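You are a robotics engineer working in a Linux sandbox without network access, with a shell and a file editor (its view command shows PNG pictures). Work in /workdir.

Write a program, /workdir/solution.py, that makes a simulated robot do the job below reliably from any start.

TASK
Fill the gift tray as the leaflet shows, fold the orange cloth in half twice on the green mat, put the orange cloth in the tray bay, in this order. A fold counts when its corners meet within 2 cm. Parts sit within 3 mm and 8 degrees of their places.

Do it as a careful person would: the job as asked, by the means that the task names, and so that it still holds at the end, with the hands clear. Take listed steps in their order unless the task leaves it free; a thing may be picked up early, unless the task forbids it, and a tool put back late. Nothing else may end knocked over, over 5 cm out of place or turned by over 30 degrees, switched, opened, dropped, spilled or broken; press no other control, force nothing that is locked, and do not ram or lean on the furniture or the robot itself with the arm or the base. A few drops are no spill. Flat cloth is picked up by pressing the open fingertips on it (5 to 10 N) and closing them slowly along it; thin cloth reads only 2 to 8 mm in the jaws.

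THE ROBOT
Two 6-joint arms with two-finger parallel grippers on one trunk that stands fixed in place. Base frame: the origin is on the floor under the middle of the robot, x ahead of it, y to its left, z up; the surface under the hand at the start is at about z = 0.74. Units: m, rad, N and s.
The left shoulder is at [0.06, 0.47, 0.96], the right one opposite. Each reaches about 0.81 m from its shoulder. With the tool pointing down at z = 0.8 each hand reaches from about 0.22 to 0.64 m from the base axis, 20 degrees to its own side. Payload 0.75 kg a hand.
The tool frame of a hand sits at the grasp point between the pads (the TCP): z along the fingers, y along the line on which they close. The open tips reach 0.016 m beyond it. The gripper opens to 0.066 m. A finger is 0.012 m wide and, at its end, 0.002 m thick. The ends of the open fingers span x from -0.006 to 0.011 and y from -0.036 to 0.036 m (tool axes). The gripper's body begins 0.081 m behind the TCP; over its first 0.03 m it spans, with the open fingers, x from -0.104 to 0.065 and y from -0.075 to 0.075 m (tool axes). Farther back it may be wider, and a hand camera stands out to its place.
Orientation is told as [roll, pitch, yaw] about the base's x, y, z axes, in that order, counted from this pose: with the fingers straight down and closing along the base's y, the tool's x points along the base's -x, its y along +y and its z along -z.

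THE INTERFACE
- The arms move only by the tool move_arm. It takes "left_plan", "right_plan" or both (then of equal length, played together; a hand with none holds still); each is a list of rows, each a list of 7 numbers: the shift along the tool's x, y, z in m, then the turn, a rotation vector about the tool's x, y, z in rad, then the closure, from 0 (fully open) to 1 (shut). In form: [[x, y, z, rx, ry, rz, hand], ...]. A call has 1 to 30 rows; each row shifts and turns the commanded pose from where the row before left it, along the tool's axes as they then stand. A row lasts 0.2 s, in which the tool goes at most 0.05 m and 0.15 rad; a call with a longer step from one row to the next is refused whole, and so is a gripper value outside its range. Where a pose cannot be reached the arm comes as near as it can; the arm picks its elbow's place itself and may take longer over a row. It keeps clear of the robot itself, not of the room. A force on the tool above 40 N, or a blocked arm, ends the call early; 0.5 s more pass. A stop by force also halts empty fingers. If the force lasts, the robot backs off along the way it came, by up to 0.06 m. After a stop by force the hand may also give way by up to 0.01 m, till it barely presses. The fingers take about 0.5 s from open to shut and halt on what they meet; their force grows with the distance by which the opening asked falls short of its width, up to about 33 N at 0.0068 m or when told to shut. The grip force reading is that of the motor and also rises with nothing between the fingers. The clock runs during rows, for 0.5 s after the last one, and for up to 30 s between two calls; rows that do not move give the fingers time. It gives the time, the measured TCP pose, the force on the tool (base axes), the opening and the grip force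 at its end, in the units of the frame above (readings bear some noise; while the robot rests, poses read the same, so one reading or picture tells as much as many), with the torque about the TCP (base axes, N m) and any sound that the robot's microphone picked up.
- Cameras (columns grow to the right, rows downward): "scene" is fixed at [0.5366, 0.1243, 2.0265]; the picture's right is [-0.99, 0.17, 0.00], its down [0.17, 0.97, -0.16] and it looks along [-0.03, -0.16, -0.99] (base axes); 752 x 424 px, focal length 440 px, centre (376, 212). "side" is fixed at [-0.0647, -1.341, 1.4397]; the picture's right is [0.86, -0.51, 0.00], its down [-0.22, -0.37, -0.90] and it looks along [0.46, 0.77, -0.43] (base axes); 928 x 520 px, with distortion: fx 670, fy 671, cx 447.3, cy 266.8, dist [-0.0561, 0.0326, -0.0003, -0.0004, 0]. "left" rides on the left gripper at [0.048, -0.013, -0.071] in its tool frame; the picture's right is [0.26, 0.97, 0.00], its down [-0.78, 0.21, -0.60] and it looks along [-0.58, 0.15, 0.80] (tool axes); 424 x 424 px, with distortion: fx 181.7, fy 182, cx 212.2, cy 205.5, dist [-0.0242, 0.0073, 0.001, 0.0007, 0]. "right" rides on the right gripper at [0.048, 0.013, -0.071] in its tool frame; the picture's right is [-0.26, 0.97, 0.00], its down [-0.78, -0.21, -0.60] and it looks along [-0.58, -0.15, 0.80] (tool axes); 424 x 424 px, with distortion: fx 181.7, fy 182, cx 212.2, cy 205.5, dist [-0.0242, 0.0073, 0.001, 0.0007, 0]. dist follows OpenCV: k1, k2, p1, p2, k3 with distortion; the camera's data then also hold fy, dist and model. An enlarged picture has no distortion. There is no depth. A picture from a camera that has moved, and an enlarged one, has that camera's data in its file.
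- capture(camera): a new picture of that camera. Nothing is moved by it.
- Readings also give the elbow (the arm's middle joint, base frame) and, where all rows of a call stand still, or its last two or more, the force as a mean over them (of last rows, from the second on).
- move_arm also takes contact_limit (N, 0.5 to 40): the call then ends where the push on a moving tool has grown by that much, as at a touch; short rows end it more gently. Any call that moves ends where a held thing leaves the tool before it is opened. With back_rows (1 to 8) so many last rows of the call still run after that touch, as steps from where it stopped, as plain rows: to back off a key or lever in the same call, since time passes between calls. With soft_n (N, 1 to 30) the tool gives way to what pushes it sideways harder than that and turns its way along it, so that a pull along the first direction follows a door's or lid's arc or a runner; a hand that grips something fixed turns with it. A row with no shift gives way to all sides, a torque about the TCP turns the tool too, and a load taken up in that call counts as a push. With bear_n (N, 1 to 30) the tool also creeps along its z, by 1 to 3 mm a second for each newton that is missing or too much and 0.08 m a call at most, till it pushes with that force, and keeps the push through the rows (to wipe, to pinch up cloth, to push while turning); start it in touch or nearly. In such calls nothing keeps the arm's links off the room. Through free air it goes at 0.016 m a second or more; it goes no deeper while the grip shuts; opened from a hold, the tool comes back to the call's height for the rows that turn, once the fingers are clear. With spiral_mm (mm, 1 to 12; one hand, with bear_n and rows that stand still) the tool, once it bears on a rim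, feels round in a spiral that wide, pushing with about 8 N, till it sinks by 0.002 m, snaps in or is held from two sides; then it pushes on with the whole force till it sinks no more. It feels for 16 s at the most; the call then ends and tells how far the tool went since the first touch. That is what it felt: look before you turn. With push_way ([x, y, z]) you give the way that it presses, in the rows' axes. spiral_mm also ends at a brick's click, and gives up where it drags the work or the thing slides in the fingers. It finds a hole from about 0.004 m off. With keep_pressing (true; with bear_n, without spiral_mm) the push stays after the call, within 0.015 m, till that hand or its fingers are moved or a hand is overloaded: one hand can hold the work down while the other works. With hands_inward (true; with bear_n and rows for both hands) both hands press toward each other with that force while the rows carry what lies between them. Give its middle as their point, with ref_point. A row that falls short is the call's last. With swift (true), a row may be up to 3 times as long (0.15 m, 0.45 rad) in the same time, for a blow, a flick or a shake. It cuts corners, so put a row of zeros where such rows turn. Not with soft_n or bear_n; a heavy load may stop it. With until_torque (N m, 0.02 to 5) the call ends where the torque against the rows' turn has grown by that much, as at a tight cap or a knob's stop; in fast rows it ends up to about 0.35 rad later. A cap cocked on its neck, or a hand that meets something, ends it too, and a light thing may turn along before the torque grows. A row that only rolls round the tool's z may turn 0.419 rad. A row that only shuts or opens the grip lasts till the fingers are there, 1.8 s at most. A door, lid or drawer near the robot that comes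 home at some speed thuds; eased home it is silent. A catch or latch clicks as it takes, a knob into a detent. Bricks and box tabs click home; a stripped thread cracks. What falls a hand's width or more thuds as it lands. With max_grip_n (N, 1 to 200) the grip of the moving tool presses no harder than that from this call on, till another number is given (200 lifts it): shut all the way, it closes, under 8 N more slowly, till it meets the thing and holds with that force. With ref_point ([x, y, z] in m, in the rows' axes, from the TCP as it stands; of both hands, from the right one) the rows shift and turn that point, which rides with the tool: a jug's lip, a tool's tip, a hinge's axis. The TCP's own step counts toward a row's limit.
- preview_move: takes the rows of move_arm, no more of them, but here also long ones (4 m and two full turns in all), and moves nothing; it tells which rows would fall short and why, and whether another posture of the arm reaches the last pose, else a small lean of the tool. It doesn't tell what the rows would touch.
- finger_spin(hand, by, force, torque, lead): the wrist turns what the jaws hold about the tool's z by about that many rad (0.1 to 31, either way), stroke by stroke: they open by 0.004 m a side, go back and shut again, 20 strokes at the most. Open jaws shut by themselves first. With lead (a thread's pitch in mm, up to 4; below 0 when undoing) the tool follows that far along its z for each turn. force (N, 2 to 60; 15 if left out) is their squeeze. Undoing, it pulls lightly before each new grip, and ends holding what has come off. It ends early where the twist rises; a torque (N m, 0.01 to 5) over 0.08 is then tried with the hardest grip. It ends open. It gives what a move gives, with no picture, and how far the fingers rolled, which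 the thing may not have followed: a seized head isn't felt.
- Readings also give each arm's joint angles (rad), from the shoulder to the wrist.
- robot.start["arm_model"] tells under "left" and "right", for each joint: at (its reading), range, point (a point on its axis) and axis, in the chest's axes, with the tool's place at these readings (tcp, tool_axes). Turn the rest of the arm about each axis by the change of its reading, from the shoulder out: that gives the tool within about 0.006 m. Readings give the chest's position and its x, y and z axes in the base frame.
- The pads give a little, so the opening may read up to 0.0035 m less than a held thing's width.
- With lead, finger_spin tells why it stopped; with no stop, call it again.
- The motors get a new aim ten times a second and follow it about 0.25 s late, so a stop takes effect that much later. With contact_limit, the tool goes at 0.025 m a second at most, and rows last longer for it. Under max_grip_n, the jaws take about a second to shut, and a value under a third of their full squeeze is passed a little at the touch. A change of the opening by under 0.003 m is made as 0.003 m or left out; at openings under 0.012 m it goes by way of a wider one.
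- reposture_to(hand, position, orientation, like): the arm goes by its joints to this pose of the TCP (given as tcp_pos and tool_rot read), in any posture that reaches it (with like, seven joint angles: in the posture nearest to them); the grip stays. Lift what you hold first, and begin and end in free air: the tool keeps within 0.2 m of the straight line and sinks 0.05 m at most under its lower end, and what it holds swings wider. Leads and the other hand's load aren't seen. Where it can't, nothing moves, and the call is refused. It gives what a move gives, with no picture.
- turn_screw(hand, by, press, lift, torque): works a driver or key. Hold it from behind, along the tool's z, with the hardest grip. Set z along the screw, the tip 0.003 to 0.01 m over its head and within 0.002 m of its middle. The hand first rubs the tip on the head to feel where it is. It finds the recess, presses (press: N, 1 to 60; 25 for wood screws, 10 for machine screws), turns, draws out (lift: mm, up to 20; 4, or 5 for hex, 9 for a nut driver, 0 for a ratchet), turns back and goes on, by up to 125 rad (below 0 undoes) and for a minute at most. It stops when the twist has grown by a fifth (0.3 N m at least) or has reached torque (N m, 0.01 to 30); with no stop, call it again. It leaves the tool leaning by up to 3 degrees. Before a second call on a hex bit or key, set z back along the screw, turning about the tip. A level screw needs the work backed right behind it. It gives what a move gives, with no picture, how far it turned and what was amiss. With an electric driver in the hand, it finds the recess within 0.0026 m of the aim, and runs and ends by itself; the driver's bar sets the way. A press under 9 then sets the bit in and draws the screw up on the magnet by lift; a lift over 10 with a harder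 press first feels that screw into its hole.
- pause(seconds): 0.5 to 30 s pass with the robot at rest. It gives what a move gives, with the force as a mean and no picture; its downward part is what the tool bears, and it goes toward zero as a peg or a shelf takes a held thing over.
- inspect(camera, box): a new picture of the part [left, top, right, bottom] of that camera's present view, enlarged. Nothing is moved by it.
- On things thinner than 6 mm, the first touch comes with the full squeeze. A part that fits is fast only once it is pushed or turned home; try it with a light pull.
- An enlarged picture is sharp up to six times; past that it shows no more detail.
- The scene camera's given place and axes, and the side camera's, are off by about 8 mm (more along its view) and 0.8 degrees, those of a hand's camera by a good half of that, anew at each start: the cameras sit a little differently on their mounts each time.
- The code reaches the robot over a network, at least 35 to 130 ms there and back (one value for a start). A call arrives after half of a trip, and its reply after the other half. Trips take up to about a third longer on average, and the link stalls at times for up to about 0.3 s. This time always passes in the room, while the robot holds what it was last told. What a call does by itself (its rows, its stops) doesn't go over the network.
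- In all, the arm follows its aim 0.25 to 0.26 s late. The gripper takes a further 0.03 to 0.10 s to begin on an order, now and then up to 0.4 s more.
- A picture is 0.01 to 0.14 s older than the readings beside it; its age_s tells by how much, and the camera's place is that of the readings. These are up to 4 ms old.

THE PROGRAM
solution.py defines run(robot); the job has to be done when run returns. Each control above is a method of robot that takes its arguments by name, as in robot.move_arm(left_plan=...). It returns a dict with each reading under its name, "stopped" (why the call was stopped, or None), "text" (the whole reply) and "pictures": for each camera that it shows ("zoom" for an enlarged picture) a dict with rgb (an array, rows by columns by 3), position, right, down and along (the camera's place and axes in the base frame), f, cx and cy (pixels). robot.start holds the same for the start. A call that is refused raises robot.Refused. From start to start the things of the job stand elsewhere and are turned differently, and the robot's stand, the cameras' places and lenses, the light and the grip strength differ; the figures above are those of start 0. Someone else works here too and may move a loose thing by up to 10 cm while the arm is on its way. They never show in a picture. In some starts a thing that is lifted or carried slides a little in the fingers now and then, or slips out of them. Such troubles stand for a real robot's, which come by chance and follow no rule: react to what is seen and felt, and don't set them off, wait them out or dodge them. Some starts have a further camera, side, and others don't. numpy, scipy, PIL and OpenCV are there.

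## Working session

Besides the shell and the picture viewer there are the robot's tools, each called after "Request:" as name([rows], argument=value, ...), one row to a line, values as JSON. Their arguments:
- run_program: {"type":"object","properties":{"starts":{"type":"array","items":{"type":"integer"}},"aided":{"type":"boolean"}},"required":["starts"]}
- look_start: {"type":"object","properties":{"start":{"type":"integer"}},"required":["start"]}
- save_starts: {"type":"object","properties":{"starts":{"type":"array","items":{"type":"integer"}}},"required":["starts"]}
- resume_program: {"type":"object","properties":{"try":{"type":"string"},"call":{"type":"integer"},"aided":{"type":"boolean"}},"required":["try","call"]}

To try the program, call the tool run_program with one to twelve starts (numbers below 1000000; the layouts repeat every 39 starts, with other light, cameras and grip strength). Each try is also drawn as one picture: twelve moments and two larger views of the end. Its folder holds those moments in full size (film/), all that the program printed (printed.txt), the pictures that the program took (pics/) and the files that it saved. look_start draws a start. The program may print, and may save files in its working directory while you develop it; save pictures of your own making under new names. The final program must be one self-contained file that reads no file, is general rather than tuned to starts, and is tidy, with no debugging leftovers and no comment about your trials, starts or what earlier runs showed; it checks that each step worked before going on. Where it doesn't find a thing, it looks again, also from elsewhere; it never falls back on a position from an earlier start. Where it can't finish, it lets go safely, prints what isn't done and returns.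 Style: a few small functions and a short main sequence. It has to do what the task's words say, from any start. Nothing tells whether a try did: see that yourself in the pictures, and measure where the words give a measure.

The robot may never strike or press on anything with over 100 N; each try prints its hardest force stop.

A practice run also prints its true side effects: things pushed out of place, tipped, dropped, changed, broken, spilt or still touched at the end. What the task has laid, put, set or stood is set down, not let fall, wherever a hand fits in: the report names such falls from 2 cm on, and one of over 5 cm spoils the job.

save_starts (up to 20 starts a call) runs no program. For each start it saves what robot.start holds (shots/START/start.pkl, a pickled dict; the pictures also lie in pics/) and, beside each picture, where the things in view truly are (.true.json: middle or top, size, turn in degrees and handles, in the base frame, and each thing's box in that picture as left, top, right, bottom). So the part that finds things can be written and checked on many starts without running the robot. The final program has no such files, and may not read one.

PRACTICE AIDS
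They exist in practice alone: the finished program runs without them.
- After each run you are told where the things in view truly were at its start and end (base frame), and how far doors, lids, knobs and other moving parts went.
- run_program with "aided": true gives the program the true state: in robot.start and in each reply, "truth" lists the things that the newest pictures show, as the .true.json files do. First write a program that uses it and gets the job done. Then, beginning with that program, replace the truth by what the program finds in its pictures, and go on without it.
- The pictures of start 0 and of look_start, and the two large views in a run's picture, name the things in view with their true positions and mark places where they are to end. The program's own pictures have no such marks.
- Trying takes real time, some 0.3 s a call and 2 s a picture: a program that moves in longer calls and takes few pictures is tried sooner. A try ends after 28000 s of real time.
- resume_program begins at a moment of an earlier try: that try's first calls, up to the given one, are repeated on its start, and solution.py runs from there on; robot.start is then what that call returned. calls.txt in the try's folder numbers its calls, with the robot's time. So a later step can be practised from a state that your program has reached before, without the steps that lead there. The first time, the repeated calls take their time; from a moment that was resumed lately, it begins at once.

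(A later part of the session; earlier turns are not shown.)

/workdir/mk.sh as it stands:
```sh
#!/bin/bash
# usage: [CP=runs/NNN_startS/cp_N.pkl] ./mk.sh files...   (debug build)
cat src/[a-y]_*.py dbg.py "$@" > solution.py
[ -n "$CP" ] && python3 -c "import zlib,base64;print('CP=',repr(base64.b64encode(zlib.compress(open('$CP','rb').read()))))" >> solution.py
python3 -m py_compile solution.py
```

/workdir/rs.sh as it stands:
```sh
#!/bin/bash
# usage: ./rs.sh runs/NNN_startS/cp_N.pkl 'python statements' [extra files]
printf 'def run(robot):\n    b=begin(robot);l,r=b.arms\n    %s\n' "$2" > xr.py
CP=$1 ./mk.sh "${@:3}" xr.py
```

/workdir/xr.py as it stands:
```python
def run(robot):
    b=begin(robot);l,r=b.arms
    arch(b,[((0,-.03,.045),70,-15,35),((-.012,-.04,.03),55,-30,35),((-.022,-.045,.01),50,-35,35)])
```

View /workdir/tmp/a.png

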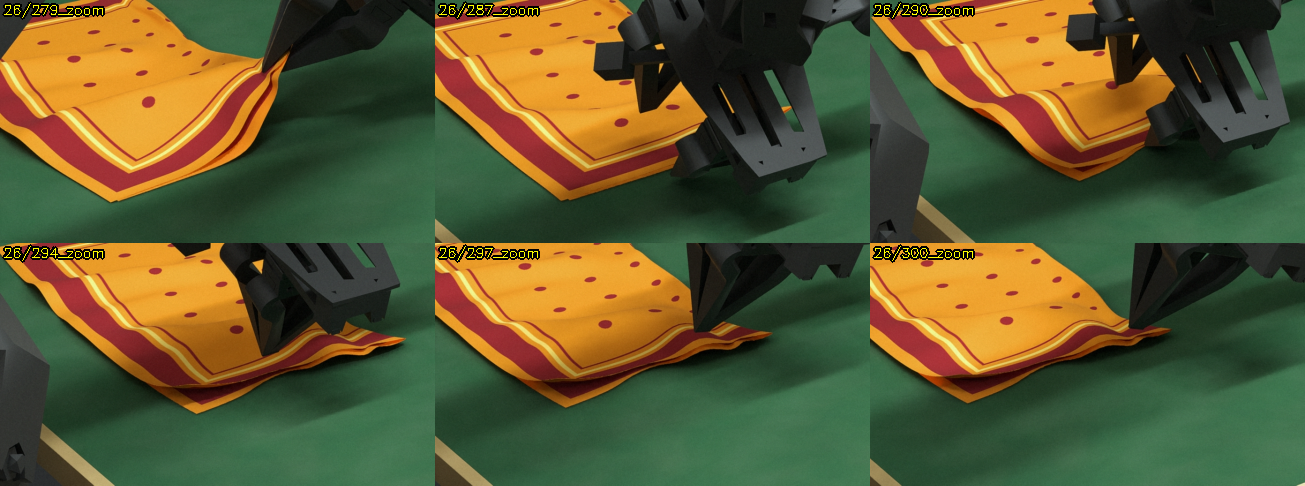

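```bash
cd /workdir/src; wc -l *.py; cat f_cloth.py; cat g_main.py; cat mk.sh rs.sh
```

```text
  467 a_geom.py
  211 b_arm.py
   96 c_chart.py
  102 d_bench.py
  236 e_parts.py
  304 f_cloth.py
   15 g_main.py
 1431 total


# ---------------------------------------------------------------- seeing the cloth

# Corners and edge middles, from the near left corner round by the right: the edge middles are odd.
RING = np.array([(-1, 1), (-1, 0), (-1, -1), (0, -1), (1, -1), (1, 0), (1, 1), (0, 1)])


def find_cloth(bench):
    """The cloth's outline on the mat, from above."""
    view, chart = bench.from_above((0.15, -0.25), (0.8, 0.55), 0.002)
    free = bench.on_mat(chart.points, 0.005) & (bench.beyond_tray(chart.points) > 0.015)
    points = chart.largest(is_warm(chart.rgb) & free, 0.03, 0.01)
    if len(points) < 2000:
        raise Trouble("the cloth was not found on the mat")
    x, y, yaw, *half = rectangle_round(points)
    sheet = Sheet(bench.belief, (x, y, yaw), RING * half, [0.004, 0.004, 0.02], 0.006)
    fit = Fit(bench.belief, view, bench.overhead, [*sheet.hems, bench.tray, bench.mat], [bench.tray])
    fit.keep()
    cv2.imwrite('fit%03d.jpg' % ROBOT.n, draw(view, fit))  #D
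    return sheet


def frame(sheet, belief):
    """The middle of the sheet's corners, its yaw, and its axes ahead and to the left."""
    corners = sheet.points(belief)[::2]
    ahead = unit(corners[2:].sum(0) - corners[:2].sum(0))
    return corners.mean(0), np.arctan2(ahead[1], ahead[0]), ahead, np.cross(UP, ahead)


def corner_from_above(bench, guess, way, reach=0.05):
    """The cloth's corner near guess that points this way, seen from above on the level of guess."""
    _, chart = bench.from_above(guess[:2] - reach, guess[:2] + reach, 0.0007, guess[2])
    points = chart.largest(is_warm(chart.rgb) & (bench.beyond_tray(chart.points) > 0.005), 0.002)
    if len(points) < 300:
        raise Trouble("a corner of the cloth was not found")
    return points[np.argmax(points @ way)]


def sharpen(bench, arm, corner, way, rays):
    """Adds the hand camera's ray to the cloth's corner that points this way. Gives the point nearest to all rays."""
    chart = Chart(arm.look(), arm.pose(bench.belief), corner - 0.07, corner + 0.07, 0.001, corner[2])
    points = chart.largest(is_warm(chart.rgb) & (bench.beyond_tray(chart.points) > 0.002), 0.003)
    if len(points) > 150:
        point = points[np.argmax(points @ way)]
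        if chart.seen[np.linalg.norm(chart.points - point, axis=-1) < 0.005].all() and abs(point - corner).max() < 0.06:
            rays.append((point, np.eye(3) - np.outer(*[unit(point - chart.eye)] * 2)))
    terms = [*rays, (corner, 0.01 * np.eye(3))]
    return np.linalg.solve(sum(across for _, across in terms), sum(across @ point for point, across in terms))


# ---------------------------------------------------------------- the first fold

# Laying the hanging cloth down: how far the hands have come, their height, and their lean ahead in degrees.
LAYING = [(0, 0.146, -20), (0.03, 0.13, -20), (0.075, 0.113, -20), (0.125, 0.085, -15), (0.175, 0.035, -10),
          (0.205, 0.006, 0)]
CREASE_AT = np.array([0.445, 0.145, 0])


def leaning(point, yaw=0.0, ahead=0.0, left=0.0):
    """The tool's pose with the fingertips at point, turned by yaw, then pointing ahead and to the left by degrees."""
    lean = pose(point, (left * DEG, 0, 0)) @ pose(rotvec=(0, -ahead * DEG, 0))
    return lean @ tool_pose((0, 0, 0), yaw * DEG) @ inv(TIP)


def reaching(arm, point, yaw, heading=None, ahead=0.0, most=0.58):
    """The pose nearest to this one in which the arm reaches point, by leaning along heading or from the shoulder."""
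    heading = np.arctan2(*(point - arm.shoulder)[1::-1]) if heading is None else heading
    for tilt in np.arange(45) * DEG:
        T = pose(point, tilt * np.array([np.sin(heading), -np.cos(heading), 0])) @ leaning((0, 0, 0), yaw / DEG, ahead)
        if arm.stretch(T) < most:
            break
    return T


def raised(goals, height):
    return {arm: shifted(goal, UP * height) for arm, goal in goals.items()}


def has_cloth(*arms):
    return all(0.0007 < arm.opening < 0.009 for arm in arms)


def let_go(bench, *arms):
    work_jaws(arms, 0.02, 1)
    bench.park(*arms)


def hover(bench, goals, sheet, opening):
    """Brings the hands over the poses that goals() gives. Tells whether they see the sheet where it was."""
    together(raised(goals(), 0.09), closure=1 - opening / JAWS, step=0.04)
    return all(len(set(bench.sight(arm, sheet.hems)) & set(sheet.hems)) < 3 for arm in goals())


def press_and_close(goals, opening, force, rows):
    together(raised(goals, 0.012), step=0.015)
    together(raised(goals, 0.002), step=0.004)
    play({arm: arm.still([arm.closure] * 3) for arm in goals}, bear_n=force)
    work_jaws(goals, opening, rows, bear_n=force)


def crease(bench):
    """Gathers a crease across the middle of the cloth, so that both hands can take it by its ends."""
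    arm, sheet = bench.left, find_cloth(bench)

    def middle():
        centre, yaw, _, left = frame(sheet, bench.belief)
        return {arm: reaching(arm, centre + 0.02 * left, yaw - 90 * DEG, yaw - 90 * DEG)}

    arm.go(tool_pose(frame(sheet, bench.belief)[0] + (-0.1, 0.17, 0.2), -30 * DEG), step=0.045)
    bench.sight(arm, sheet.hems)
    in_place = hover(bench, middle, sheet, 0.05)
    log('+ flat', in_place, *[mm(d[:2]) for d in sheet.points(bench.belief)[::2] - corners()])  #D
    if in_place:
        press_and_close(middle(), 0.008, 4, 6)
        together(raised(middle(), 0.012), step=0.005)
        work_jaws([arm], 0.03, 2)
    bench.park(arm)
    return in_place


def take_by_crease(bench):
    """Pinches the middles of the left and right edges. Gives how much cloth lies between the hands, and how the
    right hand had to turn from its usual hold to reach."""
    sheet = find_cloth(bench)

    def ends():
        points, (_, yaw, ahead, left) = sheet.points(bench.belief), frame(sheet, bench.belief)
        spots = [points[i] + ahead * (ahead @ ((points[i - 1] + points[(i + 1) % 8]) / 2 - points[i])) + inward * left
                 for i, inward in ((7, -0.022), (3, 0.022))]
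        return {bench.left: reaching(bench.left, spots[0], yaw - 90 * DEG, yaw - 90 * DEG),
                bench.right: tip_pose(spots[1], yaw + 90 * DEG, 28 * DEG) @ awry}

    for share in np.linspace(0, 1, 11):
        awry = inv(tip_pose((0, 0, 0), 0, 28 * DEG)) @ tip_pose((0, 0, 0), -28 * DEG * share, 40 * DEG)
        if bench.right.stretch(ends()[bench.right]) < 0.585:
            break
    if hover(bench, ends, sheet, 0.042):
        log('+ creased', share, *[mm(d[:2]) for d in sheet.points(bench.belief)[::2] - corners()])  #D
        press_and_close(ends(), 0, 2, 8)
        if max(arm.opening for arm in bench.arms) > 0.006:
            work_jaws(bench.arms, 0, 4, bear_n=2)
        if has_cloth(*bench.arms):
            points, left = sheet.points(bench.belief), frame(sheet, bench.belief)[3]
            return CLOTH - (points[7] - bench.left.tip()) @ left - (bench.right.tip() - points[3]) @ left, awry
    log('* no pinch', [a.opening for a in bench.arms])  #D
    let_go(bench, *bench.arms)


def lay_down(bench, span, awry):
    """Lifts the cloth by its crease and lays it down doubled, the crease on its far side. The right hand holds on."""
    way = bench.left.tip() - bench.right.tip()
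    start, yaw = (bench.left.tip() + bench.right.tip()) / 2, np.arctan2(-way[0], way[1])

    def hands(centre, height, ahead=0.0, yaw=0.0):
        centre, half = np.r_[centre[:2], TABLE + height], (span / 2 - 0.002) * np.array([-np.sin(yaw), np.cos(yaw), 0])
        return {bench.left: reaching(bench.left, centre + half, yaw - 90 * DEG, None, ahead),
                bench.right: reaching(bench.right, centre - half, yaw + 90 * DEG, None, ahead) @ awry}

    back = CREASE_AT - (LAYING[-1][0], 0, 0)
    together(hands(start, 0.06, 0, yaw), hands((start + back) / 2, 0.19, 0, yaw), hands(back, 0.19, -20), step=0.02)
    together(*[hands(back + (s, 0, 0), height, ahead) for s, height, ahead in LAYING], step=0.012)
    if not has_cloth(*bench.arms):
        raise Trouble("the cloth slipped from the fingers")
    let_go(bench, bench.left)
    pairs(bench, 'FOLD1 %.3f' % span)  #D


# ---------------------------------------------------------------- the second fold

def headed(point, heading, roll, pitch):
    return pose(point, UP * heading * DEG) @ leaning((0, 0, 0), roll, pitch)


def tip_up(bench, awry):
    """The right hand tips its end of the cloth up, and the left one comes round. Gives about where the corner is."""
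    together(*[{bench.right: leaning((0.45, y, TABLE + height), *angles) @ awry} for y, height, *angles in
               ((-0.04, 0.045, 118, 13, -20), (-0.055, 0.07, 125, 15, -25), (-0.06, 0.09, 125, 16, -27))], step=0.012)
    together(*[{bench.left: headed((0.3, y, 0.96), -10, roll, pitch)} for y, roll, pitch in
               ((0.35, -80, 0), (0.25, -145, 0), (0.12, -205, 15), (0.02, -235, 30))], step=0.045)
    return bench.right.tip() + (-0.105, -0.045, -0.055)


def scoop(bench, corner, opening=0.05):
    """The left hand slides a finger under the raised corner and takes both its layers. Tells whether it has them."""
    left, rays = bench.left, []

    def low_finger(*shift, opening=opening):
        return headed(corner + shift, -10, 102, 46) @ pose((0, -opening / 2, 0))

    for arm, place in ((bench.right, None), (left, (-0.03, 0.05, 0.06)), (left, (-0.03, 0.01, 0.02))):
        if place:
            arm.go(low_finger(*place), 1 - opening / JAWS, step=0.025)
        bench.sight(arm)
        corner = sharpen(bench, arm, corner, (-1, -1, 0), rays)
    C = corners() + UP * TABLE  #D
    log('+ tri', len(rays), mm(corner - C[2]), 'C2', mm(C[2] - UP * TABLE), 'C1', mm(C[1] - C[2]))  #D
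    inside, low = np.array([0.017, 0.008, 0]), UP * max(-0.021, TABLE + 0.006 - corner[2])
    together(*[{left: low_finger(*inside + low + (x, 0, 0))} for x in (-0.035, 0)], step=0.008)
    shares = np.r_[np.linspace(0.1, 1, 10), 1, 1]
    left.follow([low_finger(*inside + low * (1 - t) + UP * 0.008 * t, opening=opening * (1 - t)) for t in shares],
                1 - opening * (1 - shares) / JAWS)
    ear(bench, 'shut')  #D
    if not has_cloth(left):
        left.go(low_finger(-0.03, 0.01, 0.02), 1 - opening / JAWS, step=0.01)
    return has_cloth(left)


def flap(corner, heading, angle):
    """The left hand's pose with the cloth's right half turned up by angle. The half rolls over as a cone."""
    rise, apex = max(np.sin(angle * DEG), 0), pose((0.03, 0.003 - CLOTH / 2, 0))
    hinge = pose(rotvec=-UP * 35 * DEG * rise ** (0.7 if angle < 90 else 2))[:3, 0]
    flat = leaning((0.007, 0.022 - CLOTH, 0), 90, 90 - 46 * np.cos(angle * DEG))
    slack = 0.012 * rise * np.cross(hinge, UP) + UP * 0.016 * abs(np.cos(angle * DEG))
    return pose(corner, UP * heading) @ shifted(apex @ pose(rotvec=-hinge * angle * DEG) @ inv(apex) @ flat, slack)


def turn_over(bench, awry):
    """The right hand lets go. The left one turns the right half over and brings its corner onto the lower one."""
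    left, right = bench.arms
    together({left: headed((0.345, -0.135, TABLE + 0.03), -10, 102, 46),
              right: leaning((0.472, -0.122, TABLE + 0.02), 93, 3, -8) @ awry}, step=0.01)
    let_go(bench, right)
    corner = corner_from_above(bench, np.r_[left.tip()[:2] + (-0.01, 0.31), TABLE], (-1, 1, 0), 0.09)
    heading, rays = np.arctan2(*(corner - left.tip() + (0.005, 0.016, 0))[1::-1]) - 90 * DEG, []
    C = corners(); log('+ alone hd %.1f' % (heading / DEG), 'K-tip', mm(C[1] + UP * TABLE - left.tip()), mm(C[2] + UP * TABLE - left.tip()), 'J', mm((corner - C[3])[:2]), mm(C[0] - C[3])); J0 = corner  #D
    left.go(flap(corner, heading, 20), step=0.01)
    for first, last in ((20, 134), (134, 158), (158, 170)):
        left.follow([flap(corner, heading, angle) for angle in [*range(first + 3, last + 1, 3), last]])
        corner = sharpen(bench, left, corner, (-1, 1, 0), rays)
        log('+ J', len(rays), mm(corner - J0))  #D
    left.go(shifted(flap(corner, heading, 180), (0.011, 0.007, -0.007)), step=0.005)
    four(bench, 'turned')  #D
    if not has_cloth(left):
        raise Trouble("the cloth slipped from the fingers")


def slide_out(bench):
    """The left hand opens and draws its lower finger out from under the corner."""
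    left, T = bench.left, bench.left.true()
    way, tip = unit(T[:3, 2] * (1, 1, 0)), left.tip()
    T = pose(tip - 0.028 * way, 10 * DEG * np.cross(UP, way)) @ pose(-tip) @ T
    work_jaws([left], 0.012, 1)
    together({left: shifted(T, UP * 0.004)}, {left: shifted(T, UP * 0.04)}, step=0.01)
    together({left: shifted(T, UP * 0.15)}, {left: headed((0.3, 0.3, 0.96), 0, -90, 0)}, step=0.04)
    bench.park(left)
    four(bench, 'FOLD2'); bench.from_above((.24, -.04), (.56, .26), .01)  #D


def attempt(what, step, *arguments):
    """Repeats a step till it tells that it worked, and gives what it told."""
    for _ in range(4):
        if result := step(*arguments):
            return result
    raise Trouble(what)


def fold_cloth(bench):
    attempt("the cloth was not where it had been seen", crease, bench)
    span, awry = attempt("the cloth could not be picked up", take_by_crease, bench)
    lay_down(bench, span, awry)
    bench.awry = awry; cp(bench, 'fold1')  #D
    attempt("the doubled cloth's corner could not be taken", scoop, bench, tip_up(bench, awry))
    turn_over(bench, awry)
    slide_out(bench)
    cp(bench, 'fold2')  #D


# ---------------------------------------------------------------- into the bay

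def take_by_fold(bench, opening=0.045, roll=40):
    """The right hand takes the folded cloth round its last fold. Gives the way from the fingers to the cloth's middle."""
    arm, sheet = bench.right, find_cloth(bench)
    points = sheet.points(bench.belief)
    pin = np.r_[points[:, 0].mean(), points[3, 1:]] + (0.005, 0.02, 0.001)

    def jaws(width, height=0.0):
        return leaning(pin + width / 2 * np.array([0, -np.cos(roll * DEG), np.sin(roll * DEG)]) + UP * height, 0, 0, roll)

    arm.go(jaws(opening, 0.1), 1 - opening / JAWS, step=0.04)
    bench.sight(arm)
    arm.follow(between(arm.true(), jaws(opening, 0.02), 0.015) + between(jaws(opening, 0.02), jaws(opening), 0.004))
    widths = np.r_[np.linspace(opening, 0, 12)[1:], 0, 0]
    arm.follow([jaws(width) for width in widths], 1 - widths / JAWS)
    if has_cloth(arm):
        return [frame(sheet, bench.belief)[0] - pin]
    let_go(bench, arm)


def draw_into_bay(bench, middle):
    """Draws the folded cloth over the tray's rim, its corners trailing, and lets go of it in the bay."""
    arm = bench.right
    rim = carry(bench.where(bench.tray), (BAY_X - middle[0], TRAY_Y, 0))
    way = [(0.03, 0.068, 35), (-0.1, 0.068, 30), (-0.15, 0.03, 30), (-0.175, 0.009, 30)]
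    arm.go(shifted(arm.true(), (0, -0.01, 0.067)), step=0.008)
    together(*[{arm: leaning(rim + (0, y, height), 0, 10, roll)} for y, height, roll in way], step=0.012)
    work_jaws([arm], 0.02, 1)
    together({arm: shifted(arm.true(), (0, -0.012, 0.012))}, {arm: shifted(arm.true(), (0, -0.012, 0.06))}, step=0.01)
    bench.park(arm)
    four(bench, 'BAY'); x, y = bench.belief['tray'][:2]; bench.from_above((x - .16, y - .13), (x + .16, y + .13), .01)  #D


def stow_cloth(bench):
    draw_into_bay(bench, *attempt("the folded cloth could not be picked up", take_by_fold, bench))


# ---------------------------------------------------------------- the job

def run(robot):
    bench = begin(robot)  #D
    try:
        bench.park(*bench.arms)
        bench.survey()
        fill_tray(bench)
        fold_cloth(bench)
        stow_cloth(bench)
    except (Trouble, robot.Refused) as trouble:
        print("Not done:", trouble)
    tray_state(bench); stars(False)  #Dcat: mk.sh: No such file or directory
cat: rs.sh: No such file or directory
```

```bash
cd /workdir/src; cat b_arm.py; cat d_bench.py
```

```text
# ---------------------------------------------------------------- arms

JOINTS = [0, 1, 3, 4, 5, 6]
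# Half the way by which each joint's command can move before friction lets the joint follow,
# and how that and the joint's droop grow for each metre that the wrist is out from the shoulder.
PLAY = np.array([0.14, 0, 0.38, 0.25, 0.3, 0.2]) * DEG
MORE_PLAY, DROOP = np.outer((1.57, 2.5), np.eye(6)[1]) * DEG
SAG = np.array([0.0012] * 3 + [0.3 * DEG] * 3)
JAWS, REACH = 0.066, 0.597


def between(start, goal, step=0.03, count=1):
    """Tool poses that take the fingertips straight to goal and ease into it. Only short turns pass the back."""
    a, b = stance(start), stance(goal)
    if np.linalg.norm(six(inv(start) @ goal)[3:]) < 80 * DEG:
        b[3] = np.unwrap([a[3], b[3]])[1]
    steps = max(np.linalg.norm((b - a)[:3]) / step, np.linalg.norm((b - a)[3:]) / 0.12)
    shares = np.linspace(0, 1, int(max(count, np.ceil(steps))) + 1)[1:]
    eased = np.r_[shares[:-1], 1 - shares[0] / 3, 1] if step > 0.02 else shares
    return [tip_pose(s[:3], *s[3:]) for s in a + eased[:, None] * (b - a)]


class Arm:
    """One arm with its hand and camera. Goals are true poses; the belief holds how the readings err."""

    def __init__(self, robot, belief, side):
        self.robot, self.belief, self.side = robot, belief, side
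        model, chest = robot.start["arm_model"][side], np.array(robot.start["chest position"])
        self.rest, self.limits = np.array(model["at"])[JOINTS], np.array(model["range"])[JOINTS]
        self.pivots, self.axes = np.array(model["point"])[JOINTS] + chest, unit(np.array(model["axis"])[JOINTS])
        self.home = pose(model["tcp"] + chest, Rotation.from_matrix(np.transpose(model["tool_axes"])).as_rotvec())
        self.shoulder = self.pivots[1]
        self.keys = [f"{side} {what}" for what in ("joints", "tool", "sag", "mount", "base")]
        belief.reset(self.keys[0], 0, np.array([1, 1, 1, 2.5, 2.5, 2.5]) * DEG)
        belief.reset(self.keys[1], 0, [0.002] * 3 + [0.4 * DEG] * 3)
        belief.reset(self.keys[2], 0, SAG)
        belief.reset(self.keys[3], 0, [0.005] * 3 + [0.4 * DEG] * 3)
        belief.reset(self.keys[4], 0, [0.004, 0.004, 0.003])
        self.fingers = Fingers(self)
        self.q, self.slack, self.closure = self.rest, np.zeros(6), 0.0
        self.read(robot.start)
        self.aim = self.q
        self.mount = inv(self.forward(self.q)[0]) @ View(robot.start["pictures"][side]).stated

    def forward(self, q):
        """The tool's pose and Jacobian at these joint angles."""
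        T, pivots, axes = np.eye(4), [], []
        for pivot, axis, angle in zip(self.pivots, self.axes, q - self.rest):
            pivots.append(carry(T, pivot))
            axes.append(T[:3, :3] @ axis)
            turn = pose(rotvec=axis * angle)
            turn[:3, 3] = pivot - turn[:3, :3] @ pivot
            T = T @ turn
        T = T @ self.home
        return T, np.hstack([np.cross(axes, T[:3, 3] - pivots), axes]).T

    def solve(self, goal, q):
        for _ in range(25):
            T, J = self.forward(q)
            miss = np.r_[goal[:3, 3] - T[:3, 3], cv2.Rodrigues(goal[:3, :3] @ T[:3, :3].T)[0].ravel()]
            if abs(miss).max() < 1e-5:
                break
            step = np.linalg.solve(J.T @ J + 1e-6 * np.eye(6), J.T @ miss)
            q = np.clip(q + step / max(1, abs(step).max() / 0.4), *self.limits.T)
        return q

    def comfortable(self, T):
        """Joint angles from which solve finds the elbow-up posture for T."""
        heading = np.arctan2(*(self.wrist(T) - self.shoulder)[1::-1])
        return np.array([heading, 0.45, 1.5, 0, 1.2, heading - stance(T)[3]])

    def wrist(self, T):
        return carry(T @ inv(self.home), self.pivots[4])

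    def stretch(self, T):
        """How far the wrist is from the shoulder with the tool at T."""
        return np.linalg.norm(self.wrist(T) - self.shoulder)

    def reach(self, T):
        return np.hypot(*(self.wrist(T) - self.shoulder)[:2])

    def true(self, state=None):
        joints, tool, sag, _, base = ((state or self.belief)[k] for k in self.keys)
        return shifted(self.forward(self.q + joints)[0] @ nudge(tool + sag), base)

    def tip(self):
        return (self.true() @ TIP)[:3, 3]

    def pose(self, state):
        """Where the hand's camera truly is."""
        return self.true(state) @ self.mount @ nudge(state[self.keys[3]])

    def read(self, reply):
        self.reading = position, (roll, pitch, yaw) = [list(reply[f"{self.side}_{k}"]) for k in ("tcp_pos", "tool_rot")]
        self.arrive(tool_pose(position, yaw, -pitch, roll), np.array(reply[f"{self.side}_joint angles"])[JOINTS])
        self.opening = reply[f"{self.side}_grip_width"]

    def arrive(self, reading, near):
        before, self.q = self.q, self.solve(reading, near)
        self.belief.fade(self.keys[2], np.exp(-np.linalg.norm(self.q - before) / 0.7), SAG)

    def look(self, box=None):
        if box is None:
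            view = View(self.robot.capture(camera=self.side)["pictures"][self.side])
        else:
            view = View(self.robot.inspect(camera=self.side, box=[int(v) for v in box])["pictures"]["zoom"])
        self.arrive(view.stated @ inv(self.mount), self.q)
        return view

    def rows(self, path, closures):
        """Rows that lead the true tool along the path, each joint's command ahead by its play."""
        joints, tool, sag, _, base = (self.belief[k] for k in self.keys)
        q, aim, rows = self.q, self.forward(self.aim)[0], []
        bias = self.aim - self.q - self.slack + DROOP * self.reach(self.true())
        for goal, closure in zip(path, np.broadcast_to(closures, len(path))):
            goal = shifted(goal, -base) @ inv(nudge(tool + sag))
            goal = shifted(goal, -max(self.stretch(goal) - REACH, 0) * unit(self.wrist(goal) - self.shoulder))
            before, q = q, self.solve(goal, q + joints) - joints
            loose = PLAY + MORE_PLAY * self.reach(goal)
            self.slack = np.clip(self.slack + 6 * (q - before), -loose, loose)
            self.aim = q + bias + self.slack - DROOP * self.reach(goal)
            row = six(inv(aim) @ self.forward(self.aim)[0])
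            row /= max(1, np.linalg.norm(row[:3]) / 0.049, np.linalg.norm(row[3:]) / 0.148)
            aim = aim @ nudge(row)
            rows.append([*map(float, row), float(closure)])
        self.aim, self.closure = self.solve(aim, self.aim), rows[-1][6]
        return rows

    def still(self, closures):
        """Rows that only work the jaws."""
        self.closure = float(closures[-1])
        return [[0.0] * 6 + [float(c)] for c in closures]

    def go(self, goal, closure=None, step=0.03, **options):
        return self.follow(between(self.true(), goal, step), closure, **options)

    def follow(self, path, closure=None, **options):
        return play({self: self.rows(path, self.closure if closure is None else closure)}, **options)

    def untangle(self):
        """Turns the wrist back if it has gone over to its other side. The hand has to be in free air."""
        if self.q[4] < 0:
            T = self.forward(self.q)[0]
            like = np.insert(self.solve(T, self.comfortable(T)), 2, 0)
            self.read(self.robot.reposture_to(hand=self.side, position=self.reading[0], orientation=self.reading[1],
                                              like=like.tolist()))
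            self.aim, self.slack = self.q, np.zeros(6)
            log('* untangled', np.round(self.q / DEG))  #D

    def come_down(self, goal):
        """Backs off and comes down on the goal with a run-up in every joint, as they stick and jump from rest."""
        tip = (goal @ TIP)[:3, 3]
        out = unit((tip - self.shoulder) * (1, 1, 0))
        lean = (2.5 * np.cross(out, UP) + 1.5 * out) * DEG
        self.follow([pose(tip + UP * 0.01 * share, lean * share) @ pose(-tip) @ goal for share in (1, 1, 0.5, 0, 0, 0)])


def play(plans, **options):
    """Plays the rows of one or both arms. Tells whether all of them ran."""
    arms = list(plans)
    for first in range(0, len(plans[arms[0]]), 30):
        reply = arms[0].robot.move_arm(**{f"{a.side}_plan": plans[a][first:first + 30] for a in arms}, **options)
        cut_short = bool(reply["stopped"]) or "out of reach" in reply["text"]
        for arm in arms:
            arm.read(reply)
            if cut_short or "bear_n" in options:
                arm.aim, arm.slack = arm.q, np.zeros(6)
        if cut_short:
            return False
    return True


def together(*ways, closure=None, step=0.03):
    """Takes arms along their ways in step with each other. Each way maps the arms to their next poses."""
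    paths = {arm: [arm.true()] for arm in ways[0]}
    for way in ways:
        count = max(len(between(paths[arm][-1], way[arm], step)) for arm in paths)
        for arm, path in paths.items():
            path += between(path[-1], way[arm], step, count)
    return play({arm: arm.rows(path[1:], arm.closure if closure is None else closure) for arm, path in paths.items()})


def work_jaws(arms, opening, rows=3, **options):
    """Opens or shuts the jaws of arms at rest."""
    return play({arm: arm.still(np.linspace(arm.closure, 1 - opening / JAWS, rows + 1)[1:]) for arm in arms}, **options)


class Overhead:
    """The fixed camera above the table."""
    keys = ["scene"]

    def __init__(self, robot, belief):
        self.robot, self.first = robot, View(robot.start["pictures"]["scene"])
        belief.reset("scene", 0, [0.008, 0.008, 0.016] + [0.8 * DEG] * 3)

    def pose(self, state):
        return self.first.stated @ nudge(state["scene"])

    def look(self, box=None):
        if box is None:
            return View(self.robot.capture(camera="scene")["pictures"]["scene"])
        return View(self.robot.inspect(camera="scene", box=[int(v) for v in box])["pictures"]["zoom"])


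def box_round(view, camera, points, margin=4):
    """The part of the camera's view that holds these points."""
    pixels = view.project(carry(inv(camera), points))
    low = np.clip(pixels.min(0) - margin, 0, view.size - 24)
    return np.r_[low, np.clip(pixels.max(0) + margin, low + 24, view.size)]


# ---------------------------------------------------------------- the table and all that is on it

PARKED = {"left": tool_pose((0.25, 0.45, 1.0), -30 * DEG), "right": tool_pose((0.24, -0.62, 1.0))}
ON_TABLE = [0.05, 0.05, 1e-4, 1e-3, 1e-3]


class Trouble(Exception):
    """A step that could not be done."""


class Bench:
    """The robot, what it believes, and its ways of looking."""

    def __init__(self, robot):
        self.robot, self.belief = robot, Belief()
        self.left, self.right = self.arms = [Arm(robot, self.belief, side) for side in ("left", "right")]
        self.overhead = Overhead(robot, self.belief)
        self.tray, self.mat = Tray(), Oblong("mat", PALE, 0)
        self.parts = {name: Part(name) for name in PROFILES}
        self.leaflet, self.doubted = None, set()
        for arm in self.arms:
            Fit(self.belief, View(robot.start["pictures"][arm.side]), arm, [arm.fingers]).keep()

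    def where(self, body):
        return body.pose(self.belief)

    def known(self):
        return [part for part in self.parts.values() if part.seat is not None]

    def on_mat(self, points, margin):
        x, y, yaw, *half = self.belief["mat"]
        return (abs(carry(inv(pose((x, y, 0), UP * yaw)), points)[..., :2]) < np.array(half) - margin).all(-1)

    def beyond_tray(self, points):
        """How far the points lie outside the tray, seen from straight above."""
        return (abs(carry(inv(self.where(self.tray)), points)[..., :2]) - (TRAY_X, TRAY_Y)).max(-1)

    def park(self, *arms):
        together({arm: shifted(arm.true(), UP * max(TABLE + 0.17 - arm.tip()[2], 0)) for arm in arms},
                 {arm: PARKED[arm.side] for arm in arms}, step=0.045)
        for arm in arms:
            arm.untangle()

    def from_above(self, low, high, step, level=TABLE):
        """An enlarged overhead view of this stretch of the table, and its chart."""
        camera = self.overhead.pose(self.belief)
        corners = [(x, y, level) for x in (low[0], high[0]) for y in (low[1], high[1])]
        view = self.overhead.look(box_round(self.overhead.first, camera, corners))
        return view, Chart(view, camera, low, high, step, level)

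    def survey(self, wider=0.0):
        """Finds the tray, the mat, the leaflet and the loose parts from above."""
        view = self.overhead.look()
        chart = Chart(view, self.overhead.pose(self.belief), (0.15, -0.85), (1.0, 0.85), 0.004)
        lining = chart.largest(is_crimson(chart.rgb), 0.036, 0.012)
        green = chart.largest(is_green(chart.rgb) | is_vivid(chart.rgb), 0.02, 0.012)
        if min(len(lining), len(green)) < 200:
            raise Trouble("the tray and the mat were not found")
        if "mat" not in self.belief:
            alike = chart.cleaned(is_green(chart.rgb) & (np.linalg.norm(chart.tints(), axis=-1) < 0.15), 0.028)
            green = np.vstack([green, chart.points[alike > 0]])
            self.belief.reset("mat", rectangle_round(green), [0.05, 0.05, 0.1, 0.02, 0.02])
        if "tray" not in self.belief or Fit(self.belief, view, self.overhead, [self.tray]).support[self.tray] < 0.45:
            self.belief.reset("tray", rectangle_round(lining)[:3], [0.05, 0.05, 0.1])
        Fit(self.belief, view, self.overhead, [self.tray, self.mat], [self.tray], search=0).keep()
        self.find_leaflet(chart)
        if any(part.carrier is None for part in self.parts.values()):
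            y = self.belief["tray"][1]
            self.find_parts(self.overhead, *self.from_above((0.19, y - 0.15 - wider), (0.75, y + 0.42 + wider), 0.0015))

    def find_leaflet(self, chart):
        """Notes the near edge of the leaflet's foot as x for each y."""
        pale = (np.linalg.norm(chart.tints() - TINTS["candle"], axis=-1) < 0.3) & self.on_mat(chart.points, 0.015)
        card = chart.largest(pale & (chart.points[..., 0] > self.belief["tray"][0] + 0.18), 0.02, 0.03)
        ys = np.arange(-0.9, 0.9, 0.01)
        self.leaflet = ys, np.array([card[abs(card[:, 1] - y) < 0.03, 0].min(initial=1.0) for y in ys])

    def find_parts(self, camera, view, chart):
        loose = [part for part in self.parts.values() if part.carrier is None]
        found = spot_parts(chart, loose, [self.where(p)[:3, 3] for p in self.known() if p.carrier is not None])
        for part in loose:
            part.seat = None
        for part, point in found.items():
            in_bay = (abs(carry(inv(self.where(self.tray)), point)[:2] - (BAY_X, 0)) < TRAY_Y).all()
            part.put(self.belief, None, pose(point + UP * FLOOR * in_bay), ON_TABLE)
        bodies = self.known() + [self.tray]
        Fit(self.belief, view, camera, bodies + [self.mat], bodies, search=0).keep()

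    def sight(self, arm, hems=()):
        """Looks through the hand's camera and refines all that it sees. Gives the bodies that are not as believed."""
        view = arm.look()
        solid = [self.tray, arm.fingers] + self.known()
        bodies = [*solid, *hems, self.mat]
        fit = Fit(self.belief, view, arm, bodies, solid)
        amiss = [b for b in bodies if fit.counts[b] > 15 and fit.support[b] < 0.35 and b not in (self.mat, arm.fingers)]
        if amiss:
            fit = Fit(self.belief, view, arm, [b for b in bodies if b not in amiss], solid)
        fit.keep()
        self.last = view, fit  #D
        return amiss
```

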